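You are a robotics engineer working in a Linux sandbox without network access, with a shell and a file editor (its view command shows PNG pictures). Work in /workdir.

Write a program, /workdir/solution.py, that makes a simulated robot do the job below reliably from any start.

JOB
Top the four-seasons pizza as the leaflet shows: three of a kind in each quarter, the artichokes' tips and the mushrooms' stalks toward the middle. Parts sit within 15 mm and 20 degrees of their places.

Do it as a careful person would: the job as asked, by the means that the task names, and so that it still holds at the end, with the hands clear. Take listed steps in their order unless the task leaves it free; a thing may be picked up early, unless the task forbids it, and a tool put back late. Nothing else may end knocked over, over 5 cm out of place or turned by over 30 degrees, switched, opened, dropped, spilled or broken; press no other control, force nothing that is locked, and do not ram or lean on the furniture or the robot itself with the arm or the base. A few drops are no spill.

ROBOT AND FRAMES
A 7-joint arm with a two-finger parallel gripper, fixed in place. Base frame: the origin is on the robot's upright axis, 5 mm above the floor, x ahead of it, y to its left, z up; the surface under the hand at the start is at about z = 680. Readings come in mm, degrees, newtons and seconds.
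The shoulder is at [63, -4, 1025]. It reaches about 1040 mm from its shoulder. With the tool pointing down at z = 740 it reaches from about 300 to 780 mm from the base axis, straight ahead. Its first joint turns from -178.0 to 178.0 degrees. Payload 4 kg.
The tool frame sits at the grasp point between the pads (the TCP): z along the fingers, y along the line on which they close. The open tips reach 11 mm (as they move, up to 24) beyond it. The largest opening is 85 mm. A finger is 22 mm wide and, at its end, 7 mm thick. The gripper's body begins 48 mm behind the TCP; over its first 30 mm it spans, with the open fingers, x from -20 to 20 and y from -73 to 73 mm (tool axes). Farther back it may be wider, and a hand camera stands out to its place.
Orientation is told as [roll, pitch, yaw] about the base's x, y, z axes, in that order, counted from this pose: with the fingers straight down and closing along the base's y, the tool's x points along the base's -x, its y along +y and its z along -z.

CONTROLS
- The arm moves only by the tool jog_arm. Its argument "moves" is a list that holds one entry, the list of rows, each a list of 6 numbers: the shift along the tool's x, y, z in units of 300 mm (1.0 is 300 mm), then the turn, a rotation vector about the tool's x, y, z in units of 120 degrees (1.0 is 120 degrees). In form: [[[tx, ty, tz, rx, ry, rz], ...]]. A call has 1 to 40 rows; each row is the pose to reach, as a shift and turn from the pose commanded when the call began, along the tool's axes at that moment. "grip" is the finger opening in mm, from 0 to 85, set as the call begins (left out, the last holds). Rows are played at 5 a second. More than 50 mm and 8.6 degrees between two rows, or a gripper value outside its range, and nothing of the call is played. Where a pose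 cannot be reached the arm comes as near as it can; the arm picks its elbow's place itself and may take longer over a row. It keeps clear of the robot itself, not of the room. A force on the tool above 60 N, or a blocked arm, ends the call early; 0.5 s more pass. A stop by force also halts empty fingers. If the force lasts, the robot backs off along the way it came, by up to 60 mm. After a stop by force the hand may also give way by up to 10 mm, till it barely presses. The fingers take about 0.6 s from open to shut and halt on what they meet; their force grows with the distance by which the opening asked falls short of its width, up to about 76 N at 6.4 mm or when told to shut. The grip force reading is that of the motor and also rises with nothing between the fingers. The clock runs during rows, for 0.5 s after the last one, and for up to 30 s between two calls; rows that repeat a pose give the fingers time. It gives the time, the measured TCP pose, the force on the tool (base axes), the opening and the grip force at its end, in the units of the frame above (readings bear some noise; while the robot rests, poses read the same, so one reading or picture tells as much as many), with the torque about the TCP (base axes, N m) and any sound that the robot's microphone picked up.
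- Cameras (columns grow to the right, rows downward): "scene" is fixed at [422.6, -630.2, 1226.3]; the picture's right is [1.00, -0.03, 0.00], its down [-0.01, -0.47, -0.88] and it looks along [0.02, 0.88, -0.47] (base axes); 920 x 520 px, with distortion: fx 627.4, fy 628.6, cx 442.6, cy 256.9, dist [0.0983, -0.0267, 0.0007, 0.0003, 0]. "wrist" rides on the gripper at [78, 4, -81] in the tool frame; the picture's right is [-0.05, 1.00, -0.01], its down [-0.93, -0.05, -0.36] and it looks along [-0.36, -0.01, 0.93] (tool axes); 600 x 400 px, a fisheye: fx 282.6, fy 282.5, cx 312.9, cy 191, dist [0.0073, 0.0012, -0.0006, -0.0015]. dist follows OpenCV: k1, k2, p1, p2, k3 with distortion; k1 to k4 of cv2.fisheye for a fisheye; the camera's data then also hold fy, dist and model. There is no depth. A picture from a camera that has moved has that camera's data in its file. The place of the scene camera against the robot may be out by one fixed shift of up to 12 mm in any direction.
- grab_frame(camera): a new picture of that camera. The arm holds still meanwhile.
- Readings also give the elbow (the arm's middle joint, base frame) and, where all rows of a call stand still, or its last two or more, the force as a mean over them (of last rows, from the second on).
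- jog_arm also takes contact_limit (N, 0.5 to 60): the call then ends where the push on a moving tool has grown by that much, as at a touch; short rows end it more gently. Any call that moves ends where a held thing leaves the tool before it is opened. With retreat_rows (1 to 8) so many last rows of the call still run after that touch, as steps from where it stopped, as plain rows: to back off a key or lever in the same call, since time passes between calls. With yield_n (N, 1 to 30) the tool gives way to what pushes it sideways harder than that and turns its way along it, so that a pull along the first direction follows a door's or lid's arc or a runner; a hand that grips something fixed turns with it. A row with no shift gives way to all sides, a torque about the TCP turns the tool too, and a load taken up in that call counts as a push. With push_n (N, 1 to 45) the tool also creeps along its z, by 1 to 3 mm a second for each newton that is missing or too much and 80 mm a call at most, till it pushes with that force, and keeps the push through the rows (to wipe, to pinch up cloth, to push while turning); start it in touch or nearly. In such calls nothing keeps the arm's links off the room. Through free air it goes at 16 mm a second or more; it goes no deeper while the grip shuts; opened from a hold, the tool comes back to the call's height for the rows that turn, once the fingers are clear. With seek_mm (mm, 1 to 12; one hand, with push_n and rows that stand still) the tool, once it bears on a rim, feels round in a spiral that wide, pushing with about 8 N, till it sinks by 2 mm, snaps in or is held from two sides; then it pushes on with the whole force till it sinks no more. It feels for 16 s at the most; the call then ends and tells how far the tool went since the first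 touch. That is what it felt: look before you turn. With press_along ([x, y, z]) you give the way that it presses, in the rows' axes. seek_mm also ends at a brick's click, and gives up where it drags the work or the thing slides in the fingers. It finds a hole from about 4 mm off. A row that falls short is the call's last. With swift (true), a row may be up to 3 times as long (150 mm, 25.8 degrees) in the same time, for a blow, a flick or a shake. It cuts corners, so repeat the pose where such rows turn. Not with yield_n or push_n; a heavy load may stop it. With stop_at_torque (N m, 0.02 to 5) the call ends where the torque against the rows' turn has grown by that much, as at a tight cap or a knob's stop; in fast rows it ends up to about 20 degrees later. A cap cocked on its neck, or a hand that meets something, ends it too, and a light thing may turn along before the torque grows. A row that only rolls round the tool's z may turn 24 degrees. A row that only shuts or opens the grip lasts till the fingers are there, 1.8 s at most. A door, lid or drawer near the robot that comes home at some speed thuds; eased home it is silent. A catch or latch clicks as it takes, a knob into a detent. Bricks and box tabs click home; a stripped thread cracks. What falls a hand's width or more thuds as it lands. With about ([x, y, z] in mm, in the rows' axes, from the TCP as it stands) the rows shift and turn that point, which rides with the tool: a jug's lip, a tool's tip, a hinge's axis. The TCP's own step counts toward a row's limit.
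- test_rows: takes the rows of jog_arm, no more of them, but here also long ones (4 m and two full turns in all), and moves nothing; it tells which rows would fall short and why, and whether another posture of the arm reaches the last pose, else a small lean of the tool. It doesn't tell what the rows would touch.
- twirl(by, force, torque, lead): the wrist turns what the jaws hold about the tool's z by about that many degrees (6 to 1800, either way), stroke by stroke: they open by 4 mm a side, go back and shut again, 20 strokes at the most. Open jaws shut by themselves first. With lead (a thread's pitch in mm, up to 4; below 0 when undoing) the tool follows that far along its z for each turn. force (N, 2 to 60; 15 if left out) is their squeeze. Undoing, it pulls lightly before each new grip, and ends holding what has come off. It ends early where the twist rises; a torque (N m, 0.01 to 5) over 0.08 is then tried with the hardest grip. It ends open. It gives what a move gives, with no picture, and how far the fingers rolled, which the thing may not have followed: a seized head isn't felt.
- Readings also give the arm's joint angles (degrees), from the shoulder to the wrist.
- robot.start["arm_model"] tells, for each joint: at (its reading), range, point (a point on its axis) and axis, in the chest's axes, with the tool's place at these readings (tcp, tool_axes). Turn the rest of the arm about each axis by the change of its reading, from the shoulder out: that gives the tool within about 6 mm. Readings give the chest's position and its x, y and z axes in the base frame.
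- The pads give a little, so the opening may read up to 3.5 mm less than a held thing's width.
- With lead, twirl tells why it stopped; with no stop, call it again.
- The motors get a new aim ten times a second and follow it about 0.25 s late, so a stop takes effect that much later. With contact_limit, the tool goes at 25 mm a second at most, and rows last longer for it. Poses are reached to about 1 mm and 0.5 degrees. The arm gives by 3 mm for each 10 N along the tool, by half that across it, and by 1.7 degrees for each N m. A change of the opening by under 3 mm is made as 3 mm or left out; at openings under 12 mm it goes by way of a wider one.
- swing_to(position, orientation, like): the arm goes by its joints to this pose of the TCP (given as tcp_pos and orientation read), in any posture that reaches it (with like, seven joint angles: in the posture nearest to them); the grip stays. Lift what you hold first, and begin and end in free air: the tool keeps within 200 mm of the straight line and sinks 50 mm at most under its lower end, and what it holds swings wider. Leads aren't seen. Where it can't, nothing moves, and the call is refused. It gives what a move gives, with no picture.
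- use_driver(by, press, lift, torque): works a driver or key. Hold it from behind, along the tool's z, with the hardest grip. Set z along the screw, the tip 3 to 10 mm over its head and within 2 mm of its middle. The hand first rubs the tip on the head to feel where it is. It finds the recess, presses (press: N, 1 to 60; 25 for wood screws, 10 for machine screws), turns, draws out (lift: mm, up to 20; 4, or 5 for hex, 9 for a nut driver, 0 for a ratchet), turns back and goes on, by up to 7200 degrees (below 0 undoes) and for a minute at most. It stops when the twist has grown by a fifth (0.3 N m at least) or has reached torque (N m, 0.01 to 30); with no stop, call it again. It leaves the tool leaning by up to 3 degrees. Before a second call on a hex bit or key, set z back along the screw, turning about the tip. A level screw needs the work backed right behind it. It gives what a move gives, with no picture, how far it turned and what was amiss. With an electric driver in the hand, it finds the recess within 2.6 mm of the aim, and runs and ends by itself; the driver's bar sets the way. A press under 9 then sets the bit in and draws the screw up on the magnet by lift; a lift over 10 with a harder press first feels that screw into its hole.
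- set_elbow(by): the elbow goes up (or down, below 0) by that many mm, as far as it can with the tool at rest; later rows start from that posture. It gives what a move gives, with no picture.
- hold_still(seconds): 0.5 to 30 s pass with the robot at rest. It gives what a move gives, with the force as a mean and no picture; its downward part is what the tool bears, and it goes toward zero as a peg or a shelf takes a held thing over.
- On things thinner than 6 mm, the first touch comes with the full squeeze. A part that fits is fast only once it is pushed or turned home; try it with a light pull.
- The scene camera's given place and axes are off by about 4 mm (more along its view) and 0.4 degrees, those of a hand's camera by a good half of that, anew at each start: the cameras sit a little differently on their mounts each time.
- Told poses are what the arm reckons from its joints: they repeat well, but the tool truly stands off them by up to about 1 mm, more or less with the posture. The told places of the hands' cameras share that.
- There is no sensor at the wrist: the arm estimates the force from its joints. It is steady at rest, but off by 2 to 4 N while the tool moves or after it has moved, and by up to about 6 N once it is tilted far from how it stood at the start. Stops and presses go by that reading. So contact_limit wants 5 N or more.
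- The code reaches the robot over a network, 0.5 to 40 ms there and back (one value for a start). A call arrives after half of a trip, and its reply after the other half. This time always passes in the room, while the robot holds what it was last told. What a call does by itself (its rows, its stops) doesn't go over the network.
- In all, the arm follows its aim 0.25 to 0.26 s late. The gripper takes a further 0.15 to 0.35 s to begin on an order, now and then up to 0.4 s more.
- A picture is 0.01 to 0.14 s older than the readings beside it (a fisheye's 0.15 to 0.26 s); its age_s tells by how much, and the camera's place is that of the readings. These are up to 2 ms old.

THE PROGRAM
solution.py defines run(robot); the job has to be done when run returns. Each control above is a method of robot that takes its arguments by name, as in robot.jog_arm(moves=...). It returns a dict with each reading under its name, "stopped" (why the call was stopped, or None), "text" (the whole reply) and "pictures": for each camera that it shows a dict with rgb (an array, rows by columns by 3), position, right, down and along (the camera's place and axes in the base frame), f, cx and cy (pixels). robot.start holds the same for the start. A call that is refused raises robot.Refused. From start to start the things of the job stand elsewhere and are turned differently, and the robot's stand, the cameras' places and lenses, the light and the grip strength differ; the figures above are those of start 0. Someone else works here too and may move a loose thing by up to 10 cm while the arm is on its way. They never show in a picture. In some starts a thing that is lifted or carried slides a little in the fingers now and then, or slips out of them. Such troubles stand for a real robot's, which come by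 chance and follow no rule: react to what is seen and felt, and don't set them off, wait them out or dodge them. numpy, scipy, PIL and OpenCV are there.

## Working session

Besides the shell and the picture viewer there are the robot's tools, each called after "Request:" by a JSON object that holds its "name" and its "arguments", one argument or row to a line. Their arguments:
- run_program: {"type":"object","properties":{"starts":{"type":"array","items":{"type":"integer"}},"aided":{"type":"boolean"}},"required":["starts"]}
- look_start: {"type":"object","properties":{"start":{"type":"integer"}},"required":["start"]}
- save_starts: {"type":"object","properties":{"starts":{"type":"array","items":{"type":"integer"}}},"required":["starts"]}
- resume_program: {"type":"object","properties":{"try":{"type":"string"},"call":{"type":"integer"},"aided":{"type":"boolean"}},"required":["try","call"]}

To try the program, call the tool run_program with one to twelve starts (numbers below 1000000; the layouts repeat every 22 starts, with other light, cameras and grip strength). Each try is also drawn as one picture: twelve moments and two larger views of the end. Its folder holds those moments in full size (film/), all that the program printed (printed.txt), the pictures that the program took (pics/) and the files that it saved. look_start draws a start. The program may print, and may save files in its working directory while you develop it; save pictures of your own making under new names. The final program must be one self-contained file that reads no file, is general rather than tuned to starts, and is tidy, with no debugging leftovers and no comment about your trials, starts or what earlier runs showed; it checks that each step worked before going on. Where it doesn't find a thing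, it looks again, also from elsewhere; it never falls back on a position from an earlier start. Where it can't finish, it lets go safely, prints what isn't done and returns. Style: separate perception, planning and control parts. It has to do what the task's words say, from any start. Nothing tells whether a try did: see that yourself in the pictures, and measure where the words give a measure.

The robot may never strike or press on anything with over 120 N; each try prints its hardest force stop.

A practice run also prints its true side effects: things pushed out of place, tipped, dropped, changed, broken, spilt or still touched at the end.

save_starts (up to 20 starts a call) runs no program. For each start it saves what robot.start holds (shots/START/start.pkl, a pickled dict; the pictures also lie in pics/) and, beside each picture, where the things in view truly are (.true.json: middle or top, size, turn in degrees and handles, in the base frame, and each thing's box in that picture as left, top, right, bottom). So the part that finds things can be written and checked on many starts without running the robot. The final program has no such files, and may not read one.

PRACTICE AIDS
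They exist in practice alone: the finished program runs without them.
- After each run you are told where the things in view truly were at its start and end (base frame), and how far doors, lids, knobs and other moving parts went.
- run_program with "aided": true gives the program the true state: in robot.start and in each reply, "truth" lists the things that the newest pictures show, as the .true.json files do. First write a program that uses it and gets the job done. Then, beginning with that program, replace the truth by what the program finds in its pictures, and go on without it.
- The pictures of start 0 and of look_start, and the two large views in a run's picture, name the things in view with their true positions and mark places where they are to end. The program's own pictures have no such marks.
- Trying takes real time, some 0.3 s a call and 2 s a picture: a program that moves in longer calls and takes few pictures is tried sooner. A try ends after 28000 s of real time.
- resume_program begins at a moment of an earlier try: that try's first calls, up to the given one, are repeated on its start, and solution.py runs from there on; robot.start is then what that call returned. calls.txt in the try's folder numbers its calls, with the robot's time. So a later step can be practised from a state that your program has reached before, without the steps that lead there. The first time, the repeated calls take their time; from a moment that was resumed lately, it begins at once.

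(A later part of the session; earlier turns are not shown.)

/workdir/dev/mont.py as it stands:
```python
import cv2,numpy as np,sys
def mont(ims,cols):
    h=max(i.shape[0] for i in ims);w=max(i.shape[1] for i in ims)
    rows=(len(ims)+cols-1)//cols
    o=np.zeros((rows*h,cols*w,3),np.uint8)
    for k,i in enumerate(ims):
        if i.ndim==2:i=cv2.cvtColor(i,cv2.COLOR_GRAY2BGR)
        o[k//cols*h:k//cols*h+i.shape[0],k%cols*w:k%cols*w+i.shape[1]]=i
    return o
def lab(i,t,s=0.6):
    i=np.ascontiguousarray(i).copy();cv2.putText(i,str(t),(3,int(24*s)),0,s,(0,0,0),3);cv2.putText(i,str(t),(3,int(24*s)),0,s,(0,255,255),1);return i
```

```bash
cd /workdir; cat dev/src/55_space.py dev/src/60_transfer.py; cat dev/hook_log.py; cat dev/lg.sh dev/sum.sh dev/build.sh dev/ed.py
```

```text
class Space:
    """Where the hand can be and go among the things on the table."""
    MARGIN = 20.0           # Kept from tall things wherever that is possible.
    TRAVEL_HEIGHT = 72.0    # Of the grasp point over the table.

    def __init__(self, reach, view):
        self.reach, self.relief = reach, None
        self.mount = view.hand.axes.T @ (view.position - view.hand.point)
        self.sight = view.hand.axes.T @ view.axes @ unit(np.array([0.0, -0.22, 1.0]))
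        fingers = [(0, side * y, z, radius) for side in (1, -1)
                   for y, z, radius in ((26, 6, 20), (36, -32, 28))]
        body = [(0, 44, -72, 32), (0, -44, -72, 32), (*self.mount + (0, 0, -14), 34),
                (-24, 0, -115, 38), (25, 0, -115, 42), *((0, 0, -z, 50) for z in range(160, 320, 50))]
        self.balls = np.array(fingers + body, float)
        self.body = slice(len(fingers), None)

    def room(self, hand):
        """The least distance of the hand and the forearm from what is on the table."""
        if self.relief is None:
            return np.inf
        forearm = self.reach.wrist(hand) - np.outer(np.linspace(60, self.reach.fore, 5),
                                                    self.reach.joints(hand)[1])
        middles = np.r_[hand.to_world(self.balls[:, :3]), forearm]
        radii = np.r_[self.balls[:, 3], np.full(len(forearm), 60)]
        over_dishes = (middles[:, 2] - radii)[self.body] - self.relief.table - 25
        return min((self.relief.room_at(middles) - radii).min(), over_dishes.min())

    def viewpoints(self, target, distance, offsets, near, toward=None):
        """Hand poses, at level offsets from one another, whose camera shows a target.

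        The camera looks nearly straight down, or from the direction `toward` if given.
        """
        out = self.reach.outward(target)
        usual_yaw = yaw_and_lean(near.axes @ POINTING_DOWN)[0] + out - self.reach.outward(near.point)
        slants = [(abs(angle), angle * heading(out + 90)[:2]) for angle in range(-48, 49, 8)]
        if toward is not None:
            slants = [(abs(angle - 20), angle * unit(np.cross(UP, toward))[:2]) for angle in (10, 20, 30)]
        options = sorted(itertools.product(range(-180, 180, 30), slants),
                         key=lambda option: abs(option[0]) + 8 * option[1][0])
        best, most_room = None, 0.0
        for turn, (_, lean) in options:
            axes = turned(usual_yaw + turn, lean) @ POINTING_DOWN
            back = -axes @ self.sight if toward is None else toward
            if -back @ axes @ self.sight < 0.85 or abs(-back @ axes[:, 0] - self.sight[0]) > 0.15:
                continue
            camera = target[:3] + distance * back
            hands = [Hand(camera + axes @ (np.r_[offset, 0] - self.mount), axes) for offset in offsets]
            if all(self.reach.allows(hand) for hand in hands):
                room = min(self.room(hand) for hand in hands)
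                if room > self.MARGIN:
                    return hands
                if room > most_room:
                    best, most_room = hands, room
        return best

    def survey(self, pizza, side):
        """Two rows of poses, high over the table, whose pictures cover all within reach."""
        out = self.reach.outward(pizza)
        rows = []
        for ahead, way in ((-30, -1), (170, 1)):
            rows.append([])
            for aside in np.arange(-495, 496, 55) * way:
                camera = pizza[:3] + SURVEY_HEIGHT * UP + aside * heading(out + 90) + ahead * heading(out)
                direction = self.reach.outward(camera)
                camera -= heading(direction) * max(0, gap(camera, self.reach.shoulder) - 660)
                rows[-1].append(self.looking_down(camera, out + wrap(direction - out) / 2 - 90 * side))
        return rows

    def looking_down(self, camera, yaw):
        """The hand pose that has the camera at a point, with the table below well in view."""
        hand = hand_at(camera, yaw, 12 * heading(yaw + 90)[:2])
        for _ in range(3):
            hand = self.reach.eased(Hand(camera - hand.axes @ self.mount, hand.axes))
        return hand

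    def route(self, start, goal):
        """Poses up, across and down to a goal: the shortest way with room, else the widest."""
        wanted = min(self.MARGIN, self.room(start) - 2, self.room(goal) - 2)
        detours = [None] + [(end, distance * heading(angle)) for end in (0, 1)
                            for distance in (100, 200) for angle in range(0, 360, 45)]

        def length(option):
            rise, detour = option
            via = start.point if detour is None else (start, goal)[detour[0]].point + detour[1]
            return 3 * rise + gap(start.point, via) + gap(via, goal.point) + 100 * bool(detour)

        best, most_room = None, min(0.0, wanted) - 10
        for rise, detour in sorted(itertools.product((0, 50, 120, 200, 300), detours), key=length):
            stops = [start, *self._stops(start, goal, rise, detour), goal]
            path = [hand for a, b in zip(stops, stops[1:]) for hand in self.reach.line(a, b)]
            if all(self.reach.allows(hand, slack=8) for hand in path):
                room = min((self.room(hand) for hand in path), default=np.inf)
                if room >= wanted:
                    return path
                if room > most_room:
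                    best, most_room = path, room
        return best

    def _stops(self, start, goal, rise, detour):
        level = self.relief.table + self.TRAVEL_HEIGHT + rise if self.relief else -np.inf
        ends = [self.reach.eased(hand.shifted(UP * max(0, level - hand.point[Z])))
                for hand in (start, goal)]
        if detour is None:
            return ends
        via = ends[detour[0]].point + detour[1]
        turns = [turned(self.reach.outward(via) - self.reach.outward(end.point)) for end in ends]
        middle = [self.reach.eased(Hand(via, turn @ end.axes)) for turn, end in zip(turns, ends)]
        return [ends[0], *middle, ends[1]]


@dataclass(eq=False)
class Place:
    """Where a topping belongs, in the frame of the pizza."""
    kind: Kind
    spot: np.ndarray

    def pose(self, pizza, part):
        return pose_vector(*to_world(pizza, self.spot), pizza[YAW] + bearing(-self.spot),
                           part.pose[SIZE], part.pose[TALL])

    def errors(self, pizza, part):
        """How far a part is from sitting here: a distance and an angle."""
        goal = self.pose(pizza, part)
        turn = wrap(part.pose[YAW] - goal[YAW], self.kind.period)
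        return np.linalg.norm(part.pose[:3] - goal[:3]), np.linalg.norm([turn, *part.pose[LEAN_X:]])

    def holds(self, pizza, part, tolerance):
        return part.kind is self.kind and np.less(self.errors(pizza, part), tolerance).all()


@dataclass
class Transfer:
    """A way to take a part and to set it down."""
    angle: float
    pitch: float
    opening: float
    extra_turn: float       # By how much it is set down turned from its goal.
    cost: float


def span(part, direction):
    """The middle between the fingers' contacts on a part, at its foot, and its width."""
    outline = to_world(part.pose, part.kind.footprint)
    along = outline @ direction
    middle = (outline[along > along.max() - 1.5].mean(0) + outline[along < along.min() + 1.5].mean(0)) / 2
    return middle + direction * ((along.max() + along.min()) / 2 - middle @ direction), np.ptp(along)


def grasp_pose(part, angle, pitch):
    """The hand round a part, closing at an angle to it and pitched about that line."""
    frame = turned(part.pose[YAW], part.pose[LEAN_X:])
    axes = frame @ turned(angle - 90, pitch * heading(angle)[:2]) @ POINTING_DOWN
    middle, width = span(part, axes[:, 1])
    slope = axes[:, 0] @ frame[:, 2]
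    contact = np.clip(-14 * slope, -6, 6)
    height = part.kind.tip_heights[0] + (FINGER_HALF_WIDTH - abs(contact)) * abs(slope)
    return Hand(middle + height * frame[:, 2] - axes @ (contact, 0, tip_reach(width)), axes), width


def on_pizza(pose, pizza):
    return gap(pose, pizza) < TIN_RADIUS * pizza[SIZE]


def headroom(points, pizza):
    """How far points have to rise to clear the pizza's strips and crust."""
    local = (points - pizza[:3]) @ turned(pizza[YAW])
    into_strip = STRIP_HALF_WIDTH * pizza[SIZE] - np.abs(local[:, :2]).min(1)
    into_crust = np.hypot(local[:, 0], local[:, 1]) - SAUCE_RADIUS * pizza[SIZE]
    heights = np.maximum(STRIP_HEIGHT * np.clip((into_strip + 1.5) / 3, 0, 1),
                         CRUST_HEIGHT * np.clip((into_crust + 1.5) / 9, 0, 1))
    return max(0.0, (heights * pizza[TALL] + 0.7 - local[:, 2]).max())


def crowding(points, others):
    """A cost for points that come near other toppings."""
    bodies = [to_world(other.pose, other.kind.body) for other in others
              if gap(other.pose, points.mean(0)) < 85]
    if not bodies:
        return 0.0
    return float(np.interp(cdist(points, np.vstack(bodies)).min(), (1.8, 3, 6), (60, 12, 0)))


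def plan_transfer(space, part, goal, pizza, others, clutter, blocked):
    """The cheapest way to bring a part to a goal, or None; `blocked` grasps are avoided.

    Where the arm can't turn the part far enough in one go, it is turned as far as it can be.
    """
    for shortfall in (0, 30, -30, 60, -60, 90, -90, 135, -135, 180):
        options = []
        for (angle, cost), flip, extra_turn in itertools.product(
                part.kind.grips, (0, 180), shortfall + np.arange(0, 360, part.kind.period)):
            for pitch in (0, 10, -10, 18, -18, 26, -26, 34, -34, 42, -42):
                grasp, width = grasp_pose(part, angle + flip, pitch)
                release = hand_to_bring(part.pose, grasp, goal + pose_vector(yaw=extra_turn))
                hands = [hand.shifted(rise * UP) for hand in (grasp, release) for rise in (0, HOVER)]
                if not all(space.reach.allows(hand) for hand in hands):
                    continue
                room = min(space.room(hand) for hand in hands)
                if room < -4:
                    continue
                fingers = release.to_world(finger_points(width + LET_GO))
                setting = 2 * headroom(fingers, pizza) + crowding(fingers, others)
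                taking, opening = _best_opening(grasp, width, pizza, others, clutter)
                failed = sum(abs(grasp.axes[:, 1] @ hand.axes[:, 1]) > 0.95
                             and gap(grasp.point, hand.point) < 25 for hand in blocked)
                total = (cost + taking + setting + 30 * failed + 0.3 * abs(pitch)
                         + 1.5 * max(0, space.MARGIN - room))
                options.append(Transfer(angle + flip, pitch, opening, extra_turn, total))
                if room > space.MARGIN:
                    break
        if options:
            return min(options, key=lambda option: option.cost)
    return None


def _best_opening(grasp, width, pizza, others, clutter):
    """The cost of lowering the fingers round a part, and the opening that is best for it."""
    options = []
    for play, cost in ((14, 0), (9, 2), (5.5, 6)):
        fingers = grasp.to_world(finger_points(width + play))
        if on_pizza(grasp.point, pizza):
            cost += 5 * headroom(fingers, pizza)
        else:
            low = fingers[fingers[:, 2] < fingers[:, 2].min() + 11]
            cost += 40 * np.sort(clutter.at(low))[-len(low) // 6:].mean()
        options.append((cost + crowding(fingers, others), width + play))
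    return min(options)




# ---- dev hook ----
_run=run
def run(robot):
    import pickle,time,traceback,builtins
    G=globals();log=open('log.txt','w',buffering=1);ev=open('ev.pkl','wb');S=dict(n=0,truth=[],depth=0,cook=None);t0=time.time()
    NM={'artichoke':'artichoke quarter','mushroom':'mushroom slice'}
    def L(*a): builtins.print(*a,file=log)
    def R(x,d=1): return np.round(np.asarray(x,float),d).tolist()
    def plain(x):
        if isinstance(x,View):return ('view',getattr(x,'id',-1))
        if isinstance(x,Part):return ('part',x.kind.name,x.pose.copy(),x.score)
        if isinstance(x,Hand):return ('hand',x.point,x.axes)
        if isinstance(x,Kind):return ('kind',x.name)
        if isinstance(x,Transfer):return dict(x.__dict__)
        if isinstance(x,(list,tuple)):return [plain(y) for y in x]
        if isinstance(x,np.ndarray):return x.copy()
        return x if isinstance(x,(int,float,str,np.floating)) else None
    def true_of(p):
        T=[t for t in S['truth'] if t['name']==NM.get(p.kind.name,p.kind.name) and 'centre' in t]
        if not T:return ''
        t=min(T,key=lambda t:gap(t['centre'],p.pose))
        return f" err {R(p.pose[:2]-t['centre'][:2])} z{p.pose[2]-t['foot_top_z'][0]:.1f} yaw{wrap(p.pose[3]-t['yaw'],p.kind.period):.0f} tilt{t['tilt']}"
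    def show(x):
        if isinstance(x,Part):return f"{x.kind.name[:4]} {R(x.pose[:4])} {R(x.pose[4:],2)} s{x.score:.2f}"+true_of(x)
        if isinstance(x,Transfer):return str(R(list(x.__dict__.values())))
        if isinstance(x,(list,tuple)):return '; '.join(show(y) for y in x[:16])
        if isinstance(x,np.ndarray):return str(R(x,2)) if x.size<10 else ''
        if isinstance(x,Kind):return x.name
        return str(x)[:40]
    def spy(name):
        f=G[name]
        def g(*a,**k):
            A=plain(a);S['depth']+=1;t=time.process_time()
            try:r=f(*a,**k)
            finally:S['depth']-=1
            if not S['depth']:L(f"  {name}[{S['n']}] {time.process_time()-t:.1f}s",show(r));pickle.dump((name,A,plain(r)),ev)
            return r
        G[name]=g
    for n in 'track measure_part pose_in_hand plan_transfer measure_pizza follow_pizza pizza_in_place find_parts find_drawing read_drawing mount_error quarter_turn'.split():
        if n in G:spy(n)
    def look(self):
        r=self.robot.grab_frame(camera='wrist');v=View(r['pictures']['wrist'],self.hand,self.opening,self.mount_error)
        S['n']+=1;v.id=S['n'];T=r.get('truth') or [];S['truth']=T['things'] if isinstance(T,dict) else T
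        pickle.dump(('look',v.id,{**{k:v.__dict__[k] for k in('opening','position','axes','focal','centre','lens')},'png':cv2.imencode('.png',v.rgb)[1],'hand':(v.hand.point,v.hand.axes),'truth':S['truth']}),ev);ev.flush()
        return v
    Arm.look=look
    _arr=Arm._arrived
    def arr(self,reading,goal):
        r=_arr(self,reading,goal);y,l=yaw_and_lean(self.hand.axes@POINTING_DOWN)
        L(f"    t{reading['time']:.0f}/{time.time()-t0:.0f} at {R(self.hand.point)} y{y:.0f} l{np.hypot(*l):.0f} off {np.linalg.norm(self.hand.point-goal.point):.1f} {np.linalg.norm(turn_between(self.hand,goal)):.1f} w{self.asked_opening:.1f}/{self.opening} g{self.grip_force} F{reading['contact_force']} j{[int(j) for j in self.joints]}",'STOP '+str(reading['stopped'])[:150] if reading['stopped'] else '',reading.get('sound') or '')
        return r
    Arm._arrived=arr
    _rel=Relief.__init__
    def rel(self,*a):_rel(self,*a);pickle.dump(('relief',{**self.__dict__,'points':self.points[::8].astype(np.float32),'room':self.room.astype(np.float16)},None),ev)
    Relief.__init__=rel
    _fill=Cook.fill
    def fill(self,place,*a):
        S['cook']=self
        if not self.filled(place,self.FAIR):L('FILL',place.kind.name,R(place.spot[:2]))
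        return _fill(self,place,*a)
    Cook.fill=fill
    G['print']=lambda *a:(builtins.print(*a),L('PRINT',*a))
    try:_run(robot)
    except Exception:L(traceback.format_exc());builtins.print(traceback.format_exc()[-600:])
    c=S['cook']
    if c:pickle.dump(('end',[c.pizza,plain(c.parts)],S['truth']),ev)
    if c:
        try:
            T=[t for t in S['truth'] if t['name']=='pizza base']
            for pl in c.places if T else []:
                P=T[0];pz=pose_vector(*P['centre'][:2],0,c.pizza[3]+wrap(P['yaw']-c.pizza[3],90),P['size'][0]/290,1)
                g=to_world(pz,pl.spot);Q=[t for t in S['truth'] if t['name']==NM.get(pl.kind.name,pl.kind.name)]
                t=min(Q,key=lambda t:gap(t['centre'],g),default=None)
                S.setdefault('res',[]).append(f"{gap(t['centre'],g):.0f}/{abs(wrap(t['yaw']-pz[3]-bearing(-pl.spot),pl.kind.period)):.0f}"+(f"t{t['tilt']}" if t['tilt']>3 else '') if t else 'none')
            L('RESULT',*S.get('res',[]))
        except Exception:L(traceback.format_exc())
    ev.close();L('END',round(time.time()-t0))
#!/bin/bash
# lg.sh run t_from t_to : condensed log between sim times
awk -v a=$2 -v b=$3 '/^    t[0-9]+\//{split(substr($1,2),x,"/");t=x[1]+0} t>=a&&t<=b' runs/$1/log.txt | sed -E 's/ [0-9.]+s / /; s/ \[[0-9.]+, 0.95, 0.0, 0.0\]//g; s/ tilt0//; s/stopped in //; s/; the commanded.*//; s/the force on the tool changed by as much as was asked/touch/; s/measure_part/mp/; s/pose_in_hand/pih/; s/plan_transfer/plan/; s/^ +//; s/,//g; s/\/[0-9]+ at / /; s/ off 0\.[0-9] 0\.[0-9]//' | if [ -z "$J" ]; then sed -E 's/ j\[[^]]*\]//'; else cat; fi | cut -c1-${4:-150} | head -${N:-70}
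#!/bin/bash
# one-line-per-event summary of runs
for d in "$@"; do echo "== $d $(grep -oE '^    t[0-9]+/[0-9]+' $d/log.txt | tail -1) plans $(grep -c plan_transfer $d/log.txt) stops $(grep -c STOP $d/log.txt) $(grep RESULT $d/log.txt)"; grep -E "PRINT|Error|Traceback" $d/log.txt | cut -c7-90 | uniq -c | head -${N:-12}; done
#!/bin/bash
cd /workdir; cat dev/src/*.py > dev/sol.py; cat dev/sol.py "$@" > solution.py
def sub(f,a,b):
    import glob
    p=glob.glob(f'/workdir/dev/src/{f}*')[0];s=open(p).read()
    assert s.count(a)==1,(f,a[:60],s.count(a));open(p,'w').write(s.replace(a,b))
def between(f,a,b,new):
    import glob
    p=glob.glob(f'/workdir/dev/src/{f}*')[0];s=open(p).read()
    i=s.index(a);j=s.index(b,i+1) if b else len(s);open(p,'w').write(s[:i]+new+s[j:])
```

```bash
cd /workdir; cat dev/src/20_view.py dev/src/30_pizza.py dev/src/35_relief.py
```

```text
# ----------------------------------------------------------------------------------------
# Perception
# ----------------------------------------------------------------------------------------

LIKELY = 0.45       # The least score at which something is worth a closer look.
SURE = 0.55         # The least score at which a pizza, real or drawn, counts as seen.


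def edge_field(channels, blur=0.8, faint=0.035):
    """Edge directions as doubled angles (cos, sin), weighted by a saturating strength."""
    smooth = cv2.GaussianBlur(channels, (0, 0), blur)
    dx = cv2.Scharr(smooth, cv2.CV_32F, 1, 0, scale=1 / 32)
    dy = cv2.Scharr(smooth, cv2.CV_32F, 0, 1, scale=1 / 32)
    weights = np.array([1.0, 2.0, 1.0], np.float32)
    xx, yy, xy = (dx * dx) @ weights, (dy * dy) @ weights, (dx * dy) @ weights
    strength = np.sqrt(xx + yy) + 1e-6
    return np.dstack([xx - yy, 2 * xy]) / (strength * (strength + faint))[..., None]


class View:
    """A picture of the hand camera, with where it was taken from."""

    def __init__(self, picture, hand, opening, mount_error=(0.0, 0.0, 0.0)):
        self.rgb = np.ascontiguousarray(picture["rgb"], np.uint8)
        self.hand, self.opening = hand, opening
        self.position = np.asarray(picture["position"], float) + hand.axes @ mount_error
        self.axes = np.array([picture[name] for name in ("right", "down", "along")], float).T
        self.focal = np.array([picture["f"], picture.get("fy", picture["f"])], np.float32)
        self.centre = np.array([picture["cx"], picture["cy"]], np.float32)
        self.lens = [float(k) for k in picture["dist"][:4]]

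    def project(self, points):
        """Pixel positions of points of the base frame, through the fisheye lens."""
        local = (points - self.position).astype(np.float32) @ self.axes.astype(np.float32)
        aside = np.sqrt(local[..., 0] ** 2 + local[..., 1] ** 2) + 1e-6
        angle = np.arctan2(aside, local[..., 2])
        square, (k1, k2, k3, k4) = np.minimum(angle * angle, 2.0), self.lens
        bent = angle * (1 + square * (k1 + square * (k2 + square * (k3 + square * k4))))
        return local[..., :2] * (bent / aside)[..., None] * self.focal + self.centre

    @cached_property
    def clear(self):
        """1 where the picture shows the room, 0 on the fingers and outside the lens."""
        rows, columns = np.indices(self.rgb.shape[:2])
        radius = np.hypot(columns - self.centre[0], rows - self.centre[1])
        lit = cv2.blur(self.rgb.max(axis=2), (5, 5)) > 20
        mask = (radius < radius[lit].max(initial=0) - 8).astype(np.uint8)
        for block in finger_blocks(self.opening):
            corners = np.round(self.project(self.hand.to_world(block))).astype(np.int32)
            cv2.fillConvexPoly(mask, cv2.convexHull(corners), 0)
        return cv2.erode(mask, np.ones((3, 3)), borderValue=0).astype(np.float32)

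    @cached_property
    def channels(self):
        """Logarithms of brightness, red over green and green over blue."""
        red, green, blue = cv2.split(np.log(self.rgb.astype(np.float32) + 12))
        tint = cv2.GaussianBlur(np.dstack([red - green, green - blue]), (0, 0), 0.7)
        return np.dstack([(red + green + blue) / 3, tint])

    @cached_property
    def edges(self):
        return edge_field(self.channels)

    def sample(self, points, *layers):
        """The given layers of this picture at a 2-D array of points."""
        pixels = self.project(points)
        return [cv2.remap(layer, pixels, None, cv2.INTER_LINEAR) for layer in layers]

    def steepness(self, points):
        """The cosine of the angle between the vertical and the sight line to points."""
        return unit(self.position - points)[..., 2]

    def shows(self, point, margin):
        return self.sample(plane_grid(point, margin, margin), self.clear)[0].min() > 0.5


def match(view, shape, poses, mask=None):
    """How well a shape at each of several poses fits a picture: (edges, contrasts...)."""
    frames = turned(poses[:, YAW], poses[:, LEAN_X:]) * poses[:, None, [SIZE, SIZE, TALL]]
    origins = poses[:, :3]
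    if shape.radii:
        frames = frames * shape.radii
        origins = origins + frames[:, :, 2]
        sight = unit(np.linalg.solve(frames, (view.position - origins)[..., None])[..., 0])
        aside = unit(np.cross(sight, (1.0, 0.0, 0.0)))
        frames = frames @ np.stack([aside, np.cross(sight, aside), sight], -1)
    frames, origins = frames.transpose(0, 2, 1), origins[:, None]

    points, runs = origins + shape.edges[:, :3] @ frames, shape.edges[:, 3:6] @ frames
    field, seen = view.sample(points, view.edges, view.clear if mask is None else mask)
    feet = shape.edges[:, 6] > 0
    walls = unit(np.cross(runs[:, feet], frames[:, None, 2]))
    weight = np.ones_like(seen)
    weight[:, feet] = np.clip(6 * (walls * unit(view.position - points[:, feet])).sum(-1), 0, 1)
    u, v = np.moveaxis(unit(view.project(points + 0.5 * unit(runs)) - view.project(points)), -1, 0)
    agreement = field[..., 0] * (v * v - u * u) - field[..., 1] * 2 * u * v
    counted = np.maximum((weight * seen).sum(1), 0.5 * weight.sum(1))
    terms = [(agreement * weight * seen).sum(1) / counted]

    for channel, high, low in shape.contrasts:
        values, seen = view.sample(origins + np.r_[high, low] @ frames, view.channels, view.clear)
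        values, share = values @ channel, seen / (seen.sum(1, keepdims=True) + 1e-6)
        wanted = np.r_[np.ones(len(high)), -np.ones(len(low))]
        wanted = wanted - (share * wanted).sum(1, keepdims=True)
        values = values - (share * values).sum(1, keepdims=True)
        spread = np.sqrt((share * values ** 2).sum(1) + 0.04 ** 2)
        terms.append((share * values * wanted).sum(1) / spread * np.minimum(1, 2.5 * seen.mean(1)))
    return np.stack(terms, 1)


def score(views, shape, poses):
    """The fit of a shape at each pose over several pictures, from about 0 up to 1."""
    terms = np.mean([match(view, shape, poses) for view in views], axis=0)
    return (terms[:, 0] + terms[:, 1:].mean(1)) / 2


def climb(rate, start, spread, rounds=9, count=90):
    """The best vector near `start` by a narrowing random search, with its rating."""
    random = np.random.default_rng(0)
    steps = np.diag(spread)[np.asarray(spread) > 0] if np.ndim(spread) == 1 else np.array(spread)
    middle = best = np.zeros(len(steps))
    cover = np.eye(len(steps))
    for _ in range(rounds):
        trials = np.vstack([best, middle, random.multivariate_normal(middle, cover, count)])
        ratings = rate(start + trials @ steps)
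        leaders = trials[np.argsort(-ratings)[:count // 7]]
        best, middle = leaders[0], leaders.mean(0)
        cover = 0.25 * cover + 0.9 * np.atleast_2d(np.cov(leaders.T))
    return start + best @ steps, float(ratings.max())


def fit(views, shape, pose, spread, **effort):
    return climb(lambda poses: score(views, shape, poses), pose, spread, **effort)


def mount_error(views):
    """How far the camera sits from its told place (tool axes), judged by the open fingers."""
    def rate(errors):
        total = 0
        for view in views:
            yaw, lean = yaw_and_lean(view.hand.axes @ POINTING_DOWN)
            poses = np.tile(pose_vector(*view.hand.point, yaw, 1, 1, lean), (len(errors), 1))
            poses[:, :3] -= errors @ view.hand.axes.T
            total = total + match(view, PADS, poses, np.ones(view.rgb.shape[:2], np.float32))[:, 0]
        return total

    errors = np.array(list(itertools.product(range(-6, 7), range(-6, 7), range(-9, 10))), float)
    return climb(rate, errors[rate(errors).argmax()], np.full(3, 0.6))[0]


def spot_pizza(view):
    """The pizza's pose in one picture, taking its size as usual, and the fit's score."""
    step, depth = 4.0, 400.0
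    grid = plane_grid(view.position - depth * UP, 700, step)
    channels, seen = view.sample(grid, view.channels, view.clear)
    guesses = []
    for size in np.geomspace(0.6, 1.7, 22):
        radius = np.linalg.norm(plane_grid((0, 0, 0), 165 * size, step), axis=-1) / size

        def mean(channel, inner, outer):
            ring = ((radius >= inner) & (radius < outer)).astype(np.float32)
            share = cv2.filter2D(seen, -1, ring / ring.sum())
            total = cv2.filter2D(channels[..., channel] * seen, -1, ring / ring.sum())
            return np.where(share > 0.4, total / np.maximum(share, 0.4), np.nan)

        redder = np.clip(mean(1, 0, 112) - mean(1, 120, 138), 0, None)
        brighter = np.clip(mean(0, 120, 138) - mean(0, 147, 158), 0, None)
        rating = np.nan_to_num(redder * brighter)
        guesses.append((rating.max(), size, grid.reshape(-1, 3)[rating.argmax()]))
    _, size, point = max(guesses, key=lambda guess: guess[0])
    pose = pose_vector(*(view.position + (point - view.position) / size), 0, 1, USUAL_TALL)
    fits = [fit([view], PIZZA, pose + pose_vector(yaw=yaw), pose_vector(5, 5, 8, 8), rounds=7)
            for yaw in range(0, 90, 18)]
    return max(fits, key=lambda found: found[1])


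def nearest_to_rays(origins, points):
    """The point nearest to the sight lines from origins through points."""
    across = [np.eye(3) - np.outer(ray, ray) for ray in unit(np.subtract(points, origins))]
    return np.linalg.solve(sum(across), sum(a @ origin for a, origin in zip(across, origins)))


def detail(image, seen, coarse=5.0):
    """An image without its slow changes, and zero where it isn't seen."""
    slow = cv2.GaussianBlur(image * seen, (0, 0), coarse)
    return (image - slow / (cv2.GaussianBlur(seen, (0, 0), coarse) + 1e-6)) * seen


def likeness(a, b):
    return float((a * b).sum() / (np.sqrt((a * a).sum() * (b * b).sum()) + 1e-9))


def cheese_pattern(view, pose, grid=SAUCE_GRID, bare=True):
    """The fine pattern on the sauce of a real or drawn pizza, in the pizza's own frame."""
    channels, seen = view.sample(to_world(pose, grid), view.channels, view.clear)
    on_sauce = ((np.linalg.norm(SAUCE_GRID, axis=-1) < SAUCE_RADIUS - 11) & bare
                & (np.abs(SAUCE_GRID[..., :2]).min(-1) > STRIP_HALF_WIDTH + 6) & (seen > 0.99))
    return detail(channels[..., 0] - channels[..., 1], on_sauce.astype(np.float32))


def measure_pizza(views):
    """The pizza's pose from pictures taken side by side; its z is that of the sauce."""
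    spots = [spot_pizza(view)[0] for view in views]
    pose = spots[0].copy()
    pose[:3] = nearest_to_rays([view.position for view in views], [spot[:3] for spot in spots])
    pose[SIZE] = (views[0].position[Z] - pose[Z]) / (views[0].position[Z] - spots[0][Z])
    pose, _ = fit(views, PIZZA, pose, pose_vector(2, 2, 3, 1, 0.015), rounds=12)

    def agreement(z):
        patterns = [cheese_pattern(view, np.r_[pose[:Z], z, pose[YAW:]]) for view in views]
        return sum(likeness(a, b) for a, b in itertools.combinations(patterns, 2))

    pose[Z] = max(pose[Z] + np.arange(-6, 6, 0.25), key=agreement) - CHEESE_THICKNESS
    return fit(views, PIZZA, pose, pose_vector(1, 1, 0, 0.5, 0.01))


def quarter_turn(views, pizza, pattern):
    """The pizza's pose, of the four that look alike, in which its cheese fits a pattern.

    Also gives by how much that pose fits better than the next.
    """
    poses = [pizza + pose_vector(yaw=yaw) for yaw in (0, 90, 180, 270)]
    fits = [likeness(sum(cheese_pattern(view, pose) for view in views), pattern) for pose in poses]
    return poses[np.argmax(fits)], float(np.diff(np.sort(fits))[-1])


def follow_pizza(views, pizza):
    """The pose of a pizza of known level and size that may have been shifted or turned."""
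    spot, _ = spot_pizza(views[0])
    sight = spot[:3] - views[0].position
    moved = pizza.copy()
    moved[:3] = spot[:3] + sight * (pizza[Z] - spot[Z]) / sight[Z]
    moved[YAW] += wrap(spot[YAW] - pizza[YAW], 90)
    return max((fit(views, PIZZA, pose, pose_vector(2, 2, 0, 1)) for pose in (pizza, moved)),
               key=lambda found: found[1])


def pizza_in_place(view, pizza):
    pose, _ = fit([view], PIZZA, pizza, pose_vector(1, 1, 0, 0.5), rounds=5, count=50)
    return (match(view, PIZZA, pose[None])[0, 0] > 0.35 and gap(pose, pizza) < 4
            and abs(pose[YAW] - pizza[YAW]) < 2.5)


class DepthMap:
    """Depths under the first of two pictures that were taken side by side."""
    FOCAL, HALF, DISPARITIES = 200.0, 320, 112

    def __init__(self, first, second):
        self.origin = first.position
        self.base = np.linalg.norm(second.position - first.position)
        across = unit(second.position - first.position)
        along = unit(np.cross(across, UP))
        self.axes = np.array([across, along, np.cross(across, along)])
        self.rays = plane_grid(self.axes[2] * self.FOCAL, self.HALF, 1.0, across, along)
        (left, seen), (right, also_seen) = (view.sample(view.position + self.rays, view.rgb,
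                                                        view.clear) for view in (first, second))
        matcher = cv2.StereoSGBM_create(0, self.DISPARITIES, 5, P1=300, P2=2400, disp12MaxDiff=1,
                                        preFilterCap=31, uniquenessRatio=12, speckleWindowSize=80,
                                        speckleRange=1, mode=cv2.STEREO_SGBM_MODE_HH)
        border = ((0, 0), (self.DISPARITIES, 0), (0, 0))
        shift = matcher.compute(np.pad(left, border), np.pad(right, border))
        shift = shift[:, self.DISPARITIES:] / 16.0
        rows, columns = np.indices(shift.shape)
        partner = np.clip(columns - shift, 0, 2 * self.HALF).astype(int)
        both = ndimage.binary_erosion(seen > 0.99, iterations=3)
        both &= ndimage.binary_erosion(also_seen > 0.99, iterations=3)[rows, partner]
        self.shift = np.where(both & (shift > 2), shift, np.nan)

    def points(self):
        points = self.origin + self.rays[::2, ::2] * (self.base / self.shift[::2, ::2, None])
        return points[np.isfinite(points[..., 2])]

    def verdict(self, points):
        """Per point: 1 if a surface is seen there, -1 if something behind it, else 0."""
        local = (points - self.origin) @ self.axes.T
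        scale = self.FOCAL / np.maximum(local[:, 2], 1)
        column, row = np.round(local[:, :2].T * scale + self.HALF).astype(int)
        inside = (np.minimum(column, row) >= 0) & (np.maximum(column, row) <= 2 * self.HALF)
        ratio = np.where(inside, self.shift[row * inside, column * inside], np.nan)
        ratio = ratio / (self.base * scale)
        return (np.abs(ratio - 1) < 0.04).astype(int) - (ratio < 0.93)


class Relief:
    """The height of what stands on the table, and the free room around it."""
    CELL, HALF, LOWEST, TALL, HIGHEST = 10.0, 850.0, 36.0, 92.0, 340.0

    def __init__(self, pairs, middle, table):
        self.table = table
        self.corner = np.r_[middle[:2] - self.HALF, table]
        maps = [DepthMap(*pair) for pair in pairs]
        points = np.vstack([depths.points() for depths in maps])
        points = points[(points[:, 2] > table + self.LOWEST) & (points[:, 2] < table + self.HIGHEST)
                        & (np.abs(points[:, :2] - middle[:2]).max(1) < self.HALF)]
        verdicts = np.array([depths.verdict(points) for depths in maps], np.int8)
        agreeing, denying = (verdicts > 0).sum(0), (verdicts < 0).sum(0)
        self.points = points[(agreeing >= 2) & (agreeing > denying)]
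        self.heights = np.zeros((round(2 * self.HALF / self.CELL) + 1,) * 2)
        cells = tuple(np.round((self.points - self.corner)[:, :2].T / self.CELL).astype(int))
        np.maximum.at(self.heights, cells, self.points[:, 2] - table)
        counts = np.zeros_like(self.heights)
        np.add.at(counts, cells, 1)
        self.heights[ndimage.uniform_filter(counts, 3) < 1.5] = 0
        # Reflections in steel pass for low things, so only what rises higher is kept.
        things, count = ndimage.label(self.heights > 0, np.ones((3, 3)))
        tall_cells = np.bincount(things[self.heights > self.TALL], minlength=count + 1)
        self.heights[tall_cells[things] < 6] = 0
        self.heights[ndimage.distance_transform_edt(self.heights <= self.TALL, self.CELL) > 55] = 0
        levels = np.arange(0, self.HIGHEST + 150, self.CELL)
        solid = (self.heights[..., None] > 0) & (levels < self.heights[..., None] + self.CELL / 2)
        solid[0, 0, 0] = True
        self.room = ndimage.distance_transform_edt(~solid, self.CELL).astype(np.float32)

    def room_at(self, points):
        """The distance from points to the nearest tall thing."""
        cells = (np.reshape(points, (-1, 3)) - self.corner).T / self.CELL
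        room = ndimage.map_coordinates(self.room, cells, order=1, mode="nearest")
        return room.reshape(np.shape(points)[:-1])
```

```bash
cd /workdir; cat dev/src/40_parts.py dev/src/45_leaflet.py; cat dev/hook_grip.py; cat dev/util.py; ls runs | tail -20; df -h /workdir | tail -1
```

```text
@dataclass(eq=False)
class Part:
    """A topping as it was last seen, and how well its model fitted."""
    kind: Kind
    pose: np.ndarray
    score: float


class Mosaic:
    """Pictures merged into one that is seen from straight above."""

    def __init__(self, views, middle, half, step):
        self.grid, self.step = plane_grid(middle, half, step), step
        total, weights = 0.0, 0.0
        for view in views:
            channels, seen = view.sample(self.grid, view.channels, view.clear)
            steepness = cv2.resize(view.steepness(self.grid[::8, ::8]), seen.shape)
            weight = ((seen > 0.99) * (steepness > 0.5) * steepness ** 60).astype(np.float32)
            total, weights = total + channels * weight[..., None], weights + weight
        self.seen = weights > 0
        nearest = ndimage.distance_transform_edt(~self.seen, return_distances=False,
                                                 return_indices=True)
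        self.channels = (total / (weights[..., None] + 1e-30))[tuple(nearest)]
        self.edges = cv2.split(edge_field(self.channels) * self.seen[..., None])

    def _summed(self, image, offsets, weights):
        """At each cell, the weighted sum of an image at level offsets from it."""
        cells = np.round(offsets[:, :2] / self.step).astype(int)
        half = np.abs(cells).max()
        kernel = np.zeros((2 * half + 1,) * 2, np.float32)
        np.add.at(kernel, (cells[:, 1] + half, cells[:, 0] + half), weights)
        return cv2.filter2D(image, -1, kernel)

    def scores(self, shape, yaw, size):
        """What score() gives for a shape of this turn and size, at every cell."""
        frame = (turned(yaw) * size * (shape.radii or 1)).T
        tops = shape.edges[shape.edges[:, 6] == 0]
        points, (u, v, _) = tops[:, :3] @ frame, unit(tops[:, 3:6] @ frame).T
        total = (self._summed(self.edges[0], points, (v * v - u * u) / len(tops))
                 - self._summed(self.edges[1], points, 2 * u * v / len(tops)))
        for channel, high, low in shape.contrasts:
            values, points = self.channels @ np.float32(channel), np.r_[high, low] @ frame
            wanted, share = np.r_[np.ones(len(high)), -np.ones(len(low))], 1 / len(points)
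            spread = np.sqrt(self._summed(values ** 2, points, share)
                             - self._summed(values, points, share) ** 2 + 0.04 ** 2)
            agreement = self._summed(values, points, (wanted - wanted.mean()) * share) / spread
            total += agreement / len(shape.contrasts)
        return total / 2 * self.seen

    def guesses(self, shape, period, like, allowed, count=7):
        """The likeliest poses of a shape; size, height and level are those of pose `like`."""
        best, turn = np.zeros((2, *self.seen.shape), np.float32)
        for yaw in np.arange(0, period, 15):
            scores = self.scores(shape, yaw, like[SIZE]) * allowed
            turn[scores > best] = yaw
            best = np.maximum(best, scores)
        peaks = (best == ndimage.maximum_filter(best, round(30 / self.step))) & (best > 0.12)
        order = np.argsort(-best[peaks])[:count]
        return [pose_vector(x, y, like[Z], yaw, like[SIZE], like[TALL])
                for (x, y, _), yaw in zip(self.grid[peaks][order], turn[peaks][order])]


def find_parts(views, kinds, like, half, relief):
    """What looks like toppings within `half` of pose `like`, the likeliest first."""
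    step = (views[0].position[Z] - like[Z]) / 320
    mosaic = Mosaic(views, like[:3] + 12 * UP, half, step)
    allowed = relief.room_at(mosaic.grid) > 12
    found = []
    for kind, shape in ((kind, shape) for kind in kinds for shape in kind.shapes):
        for guess in mosaic.guesses(shape, kind.period, like, allowed):
            seeing = [view for view in views if view.shows(guess[:3], 20)]
            seeing.sort(key=lambda view: -view.steepness(guess[:3]))
            if len(seeing) >= 2:
                found.append(Part(kind, *fit(seeing[:4], shape, guess, pose_vector(1.5, 1.5, 5, 8),
                                             rounds=7)))
    found = sorted((part for part in found if part.score > LIKELY), key=lambda part: -part.score)
    return [part for index, part in enumerate(found)
            if all(gap(part.pose, better.pose) > 14 for better in found[:index])]


def track(view, part, shift, turn, shape=None):
    """A part in one picture, at its known level and within a shift and turn of its pose."""
    shape = shape or part.kind.shapes[0]
    turns = np.arange(-min(turn, part.kind.period / 2), min(turn + 1, part.kind.period / 2), 15)
    spots = plane_grid(part.pose[:3], shift, 1.5).reshape(-1, 3)
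    poses = np.c_[spots, np.tile(part.pose[YAW:], (len(spots), 1))]
    leaders = []
    for trials in (poses + pose_vector(yaw=yaw) for yaw in turns):
        ratings = score([view], shape, trials)
        leaders.append((trials[ratings.argmax()], ratings.max()))
    leaders.sort(key=lambda found: -found[1])
    fits = [fit([view], shape, pose, pose_vector(0.7, 0.7, 0, 8), rounds=6, count=60)
            for pose, _ in leaders[:3]]
    return Part(part.kind, *max(fits, key=lambda found: found[1]))


def refine(views, part):
    """A part's pose from several pictures; it leans only if that fits much better."""
    shape = part.kind.shapes[0]
    level = Part(part.kind, *fit(views, shape, part.pose, pose_vector(0.5, 0.5, 1, 4)))
    if shape.radii:
        return level
    rise = np.radians(10) * part.kind.height
    leaning = Part(part.kind, *fit(views, shape, level.pose, [
        pose_vector(x=0.7), pose_vector(y=0.7), pose_vector(z=1.5), pose_vector(yaw=4),
        pose_vector(y=rise, lean=(10, 0)), pose_vector(x=-rise, lean=(0, 10))], rounds=12))
    better = leaning.score > level.score + 0.05 and np.hypot(*leaning.pose[LEAN_X:]) > 8
    return leaning if better else level


def measure_part(views, part):
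    """A part near where it was last seen, from close pictures taken side by side."""
    upright = Part(part.kind, np.r_[part.pose[:LEAN_X], 0, 0], 0.0)
    spots = [track(view, upright, 12, 180) for view in views]
    top = 0.8 * part.kind.height * UP
    pose = max(spots, key=lambda spot: spot.score).pose.copy()
    pose[:3] = nearest_to_rays([view.position for view in views],
                               [spot.pose[:3] + top for spot in spots]) - top
    return refine(views, Part(part.kind, pose, 0.0))


def pose_in_hand(view, part):
    """A held part in one picture, squashed as it is between the fingers."""
    shape, closing = part.kind.shapes[0], view.hand.axes[:, 1]
    if not shape.radii:
        width = np.ptp(to_world(part.pose, part.kind.footprint) @ closing)
        shape = shape.squashed(closing @ turned(part.pose[YAW], part.pose[LEAN_X:]),
                               min(1.0, (view.opening - 0.5) / width))
    return track(view, part, 9, 30, shape)


class Clutter:
    """Sharp edges around a part: they mark rims and things that a finger could meet."""
    HALF = 60

    def __init__(self, views, part):
        self.middle = part.pose[:3] + 8 * UP
        grid = plane_grid(self.middle, self.HALF, 1.0)
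        own = to_world(part.pose, np.r_[part.kind.footprint, part.kind.body])
        total, count = 0.0, 1e-3
        for view in views:
            mask = view.clear.copy()
            cv2.fillConvexPoly(mask, cv2.convexHull(view.project(own).round().astype(np.int32)), 0)
            channels, seen = view.sample(grid, view.channels, mask)
            seen = ndimage.binary_erosion(seen > 0.99, iterations=2)
            total += np.linalg.norm(edge_field(channels), axis=-1) * seen
            count += seen
        self.density = cv2.GaussianBlur(np.clip((total / count - 0.4) / 0.25, 0, 1), (0, 0), 1.5)

    def at(self, points):
        cells = (points - self.middle)[:, 1::-1].T + self.HALF
        return ndimage.map_coordinates(self.density, cells, order=1)


def find_drawing(views, relief):
    """The pose of the leaflet's last picture, the finished pizza from above, or None."""
    if len(relief.points) < 500:
        return None
    random = np.random.default_rng(0)
    points = random.choice(relief.points, 5000)
    a, b, c = random.choice(points, (3, 1000))
    normals = unit(np.cross(b - a, c - a))
    on_plane = np.abs(points @ normals.T - (a * normals).sum(1)) < 5
    sloping = np.abs(np.abs(normals[:, 2]) - 0.55) < 0.35
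    sheet = points[on_plane[:, (on_plane.sum(0) * sloping).argmax()]]
    sheet = sheet[np.linalg.norm(sheet - np.median(sheet, 0), axis=1) < 260]
    normal = np.linalg.svd(sheet - sheet.mean(0), full_matrices=False)[2][2]
    normal *= np.sign(normal[2])
    right = unit(np.cross(UP, normal))
    up = np.cross(normal, right)

    spots = plane_grid(sheet.mean(0), 240, 5.0, right, up).reshape(-1, 3)
    spots = spots[np.abs(spots[:, 2] - relief.table - 65) < 40]
    yaw, lean = yaw_and_lean(np.c_[right, -normal, up])
    poses = np.array([pose_vector(*spot, yaw, size, size, lean)
                      for spot in spots for size in (0.33, 0.38, 0.43)])
    facing = sorted(views, key=lambda view: -unit(view.position - sheet.mean(0)) @ normal)[:9]
    ratings = np.sort([score([view], DRAWN_PIZZA, poses) for view in facing], 0)[-3:].mean(0)
    good = ratings > max(0.35, 0.7 * ratings.max())
    if not good.any():
        return None
    across = poses[:, :3] @ right
    return poses[(ratings * (across > across[good].max() - 40)).argmax()]


def fit_drawing(view, drawing):
    pose, _ = fit([view], DRAWN_PIZZA, drawing, pose_vector(4, 4, 4, 2, 0.02, 0.02), count=300)
    return fit([view], DRAWN_PIZZA, pose, pose_vector(0.5, 0.5, 0.5, 2, 0.01, 0.01, (2, 2)),
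               rounds=12, count=200)


def read_drawing(views, drawing):
    """The kind in each quarter of the drawn pizza, its cheese pattern and the fit's score."""
    inward = -unit(PLACES)[:, :, None]
    middles = PLACES[:, :, None] + inward * np.array([-7, -3, 3, 7])[:, None]
    flanks = PLACES[:, :, None] + np.cross(UP, inward) * np.array([-15, -13, 13, 15])[:, None]
    bare = np.linalg.norm(SAUCE_GRID[:, :, None] - PLACES.reshape(-1, 3), axis=-1).min(-1) > 22

    middle, flank, pattern, scores = 0.0, 0.0, 0.0, []
    for view in views:
        pose, rating = fit_drawing(view, drawing)
        middle, flank = (total + view.sample(to_world(pose, on_page(points).reshape(4, -1, 3)),
                                             view.channels)[0].mean(1)
                         for total, points in ((middle, middles), (flank, flanks)))
        pattern += cheese_pattern(view, pose, on_page(SAUCE_GRID), bare)
        scores.append(rating)
    # Ham roses and olives are both drawn dark; the roses are the wider.
    signs = {ARTICHOKE: 2 * middle @ GREEN, MUSHROOM: middle @ BRIGHT,
             HAM: -flank @ BRIGHT, OLIVE: (flank - middle) @ BRIGHT}
    quarters = max(itertools.permutations(KINDS),
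                   key=lambda kinds: sum(signs[kind][index] for index, kind in enumerate(kinds)))
    return quarters, pattern, min(scores)


def run(robot):
    log=open('log.txt','w',buffering=1);c=Cook(robot);arm=c.arm;reach=c.reach
    import time
    T=robot.start['truth'];NAME={'artichoke quarter':ARTICHOKE,'mushroom slice':MUSHROOM,'ham rose':HAM,'olive':OLIVE}
    sz=[t for t in T if t['name']=='pizza base'][0]['size'][0]/290
    for kind in (ARTICHOKE,):
      P=[t for t in T if NAME.get(t['name']) is kind]
      P.sort(key=lambda t:abs(np.hypot(*t['centre'][:2])-550)+100*t['foot_top_z'][0])
      for n,t in enumerate(P[:1]):
        part=Part(kind,pose_vector(*t['centre'][:2],t['foot_top_z'][0]+.5,t['yaw'],sz,1),1)
        O=[grasp_pose(part,a+f,p) for a,_ in kind.grips for p in(0,10,-10,20,-20,30,-30) for f in(0,180)]
        O=[o for o in O if reach.allows(o[0]) and reach.allows(o[0].shifted(30*UP))]
        g,W=O[0];top=reach.eased(g.shifted(260*UP));h=arm.commanded
        up=reach.eased(Hand(np.r_[h.point[:2],top.point[2]],h.axes))
        arm.follow(reach.line(h,up)+reach.line(up,top),W+12)
        arm.follow(reach.line(top,g.shifted(28*UP)));left=c.lower(g)
        print('W',W,file=log);k=1
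        for mode,d in [('m',.3),('m',1),('m',1.4),('m',2),('m',3),('m',5),('s',1),('s',1.4),('s',2),('M',1),('M',1.4),('M',2)]:
            t0=arm.reading['time'];k=-k
            rows={'m':[[k*1.5/300,0,0,0,0,0]],'s':[[0]*6],'M':[[(i%2)*1.5/300,0,0,0,0,0] for i in range(1,9)]}[mode]
            r=robot.jog_arm(moves=[rows],grip=W-d);out=[]
            if d==1.4:print(r['text'][:200].replace('\n',' '),'...',r['text'][-100:].replace('\n',' '),list(r) if mode=='m' else '',file=log)
            for i in range(12):
                out.append(f"{r['time']-t0:.1f}:{r['gripper_width']-W:.1f}/{r['grasp_force']}"+('!' if r['stopped'] else ''))
                r=robot.grab_frame(camera='wrist') if i<7 else robot.hold_still(seconds=.5) if i<9 else robot.jog_arm(moves=[[[0]*6]])
                if i<7:time.sleep(.08)
            print(mode,d,*out,file=log)
            arm.follow([],W+12,rest=2)
import sys,os,glob,json,pickle,time
sys.path.insert(0,'/workdir/dev')
os.system('cat /workdir/dev/src/*.py > /workdir/dev/sol.tmp%d; mv /workdir/dev/sol.tmp%d /workdir/dev/sol.py'%(os.getpid(),os.getpid()))
from sol import *
import sol,tr
from mont import mont,lab
np.set_printoptions(precision=2,suppress=True,linewidth=170)
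NAME={'artichoke quarter':ARTICHOKE,'mushroom slice':MUSHROOM,'ham rose':HAM,'olive':OLIVE}
def hand_of(d): return Hand(np.array(d['tcp_pos']),Rotation.from_euler('xyz',d['orientation'],degrees=True).as_matrix()@POINTING_DOWN)
def startview(s):
    d,T=tr.shot(s);return View(d['pictures']['wrist'],hand_of(d),d['gripper_width'])
def truth(s):
    T=tr.shot(s%22)[1]
    if s%22+22<40: T+=[t for t in tr.shot(s%22+22)[1] if t['name'] not in [u['name'] for u in T]]
    return T
def bgr(v): return v.rgb[...,::-1].copy()
def draw(v,shape,pose,im,k=1,o=(0,0),col=(255,0,0)):
    P=shape.edges[:,:3]
    if shape.radii:P=P*shape.radii+[0,0,shape.radii[2]]
    for p in v.project(to_world(pose,P[shape.edges[:,6]==0])): cv2.circle(im,tuple(int(x) for x in np.round((p-o+.5)*k-.5)),1 if k>2 else 0,col,-1)
    return im
def crop(v,shape,pose,h=50,k=3):
    c=np.round(v.project(pose[:3]+[0,0,8])).astype(int);o=c-h
    im=cv2.resize(cv2.warpAffine(bgr(v),np.array([[1.,0,-o[0]],[0,1,-o[1]]]),(2*h,2*h)),None,fx=k,fy=k,interpolation=2)
    return draw(v,shape,pose,im,k,o)
def revive(x):
    if isinstance(x,dict) and 'rgb' in x:
        v=View.__new__(View);v.__dict__.update(x);v.hand=Hand(*x['hand']);return v
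    if isinstance(x,dict):return {k:revive(y) for k,y in x.items()}
    if isinstance(x,list):return [revive(y) for y in x]
    return x
def data(s): return revive(pickle.load(open(sorted(glob.glob(f'/workdir/runs/*_start{s}/data.pkl'))[-1],'rb')))
def picview(f,opening=85):
    d=json.load(open(f[:-4]+'.json'));d['rgb']=cv2.imread(f)[...,::-1]
    v=View(d,Hand(np.zeros(3),np.eye(3)),opening);v.clear=np.ones(v.rgb.shape[:2],np.float32);return v
def ortho(v,p,half,res,yaw=0):
    g=plane_grid(p[:3],half,res,heading(yaw),-heading(yaw+90));return cv2.remap(bgr(v),v.project(g),None,cv2.INTER_CUBIC)
KN={k.name:k for k in KINDS}
def events(run):
    f=open(glob.glob(f'/workdir/runs/{run}/ev.pkl')[0],'rb');V={};E=[]
    def rv(x):
        if isinstance(x,tuple) and x and isinstance(x[0],str):
            if x[0]=='view':return V.get(x[1])
            if x[0]=='part':return Part(KN[x[1]],x[2],x[3])
            if x[0]=='hand':return Hand(x[1],x[2])
            if x[0]=='kind':return KN[x[1]]
        return [rv(y) for y in x] if isinstance(x,list) else x
    while 1:
        try:n,a,r=pickle.load(f)
        except Exception:break
        if n=='look':
            v=LazyView.__new__(LazyView);v.__dict__.update(r);v.hand=Hand(*r['hand']);v.id=a;V[a]=v
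        elif n=='relief':
            x=Relief.__new__(Relief);x.__dict__.update(a);x.room=x.room.astype(np.float32);E.append((n,None,x))
        else:E.append((n,rv(a),rv(r)))
    return V,E
class LazyView(View):
    @cached_property
    def rgb(self): return cv2.imdecode(self.png,1)
def tru(v,kind,p):
    T=[t for t in v.truth if NAME.get(t['name']) is kind]
    return min(T,key=lambda t:gap(t['centre'],p)) if T else None
def cut(v,p,h=60,k=2):
    c=np.round(v.project(np.asarray(p[:3],float))).astype(int);o=c-h
    return cv2.resize(cv2.warpAffine(bgr(v),np.array([[1.,0,-o[0]],[0,1,-o[1]]]),(2*h,2*h)),None,fx=k,fy=k,interpolation=2)
008_start20
008_start4
008_start7
008_start9
009_start0
009_start8
010_start0
010_start13
010_start4
010_start8
011_start1
011_start11
011_start13
011_start16
011_start20
011_start5
011_start7
011_start8
012_start0
012_start11
/dev/vda        252G  3.6G   78G   5% /
```

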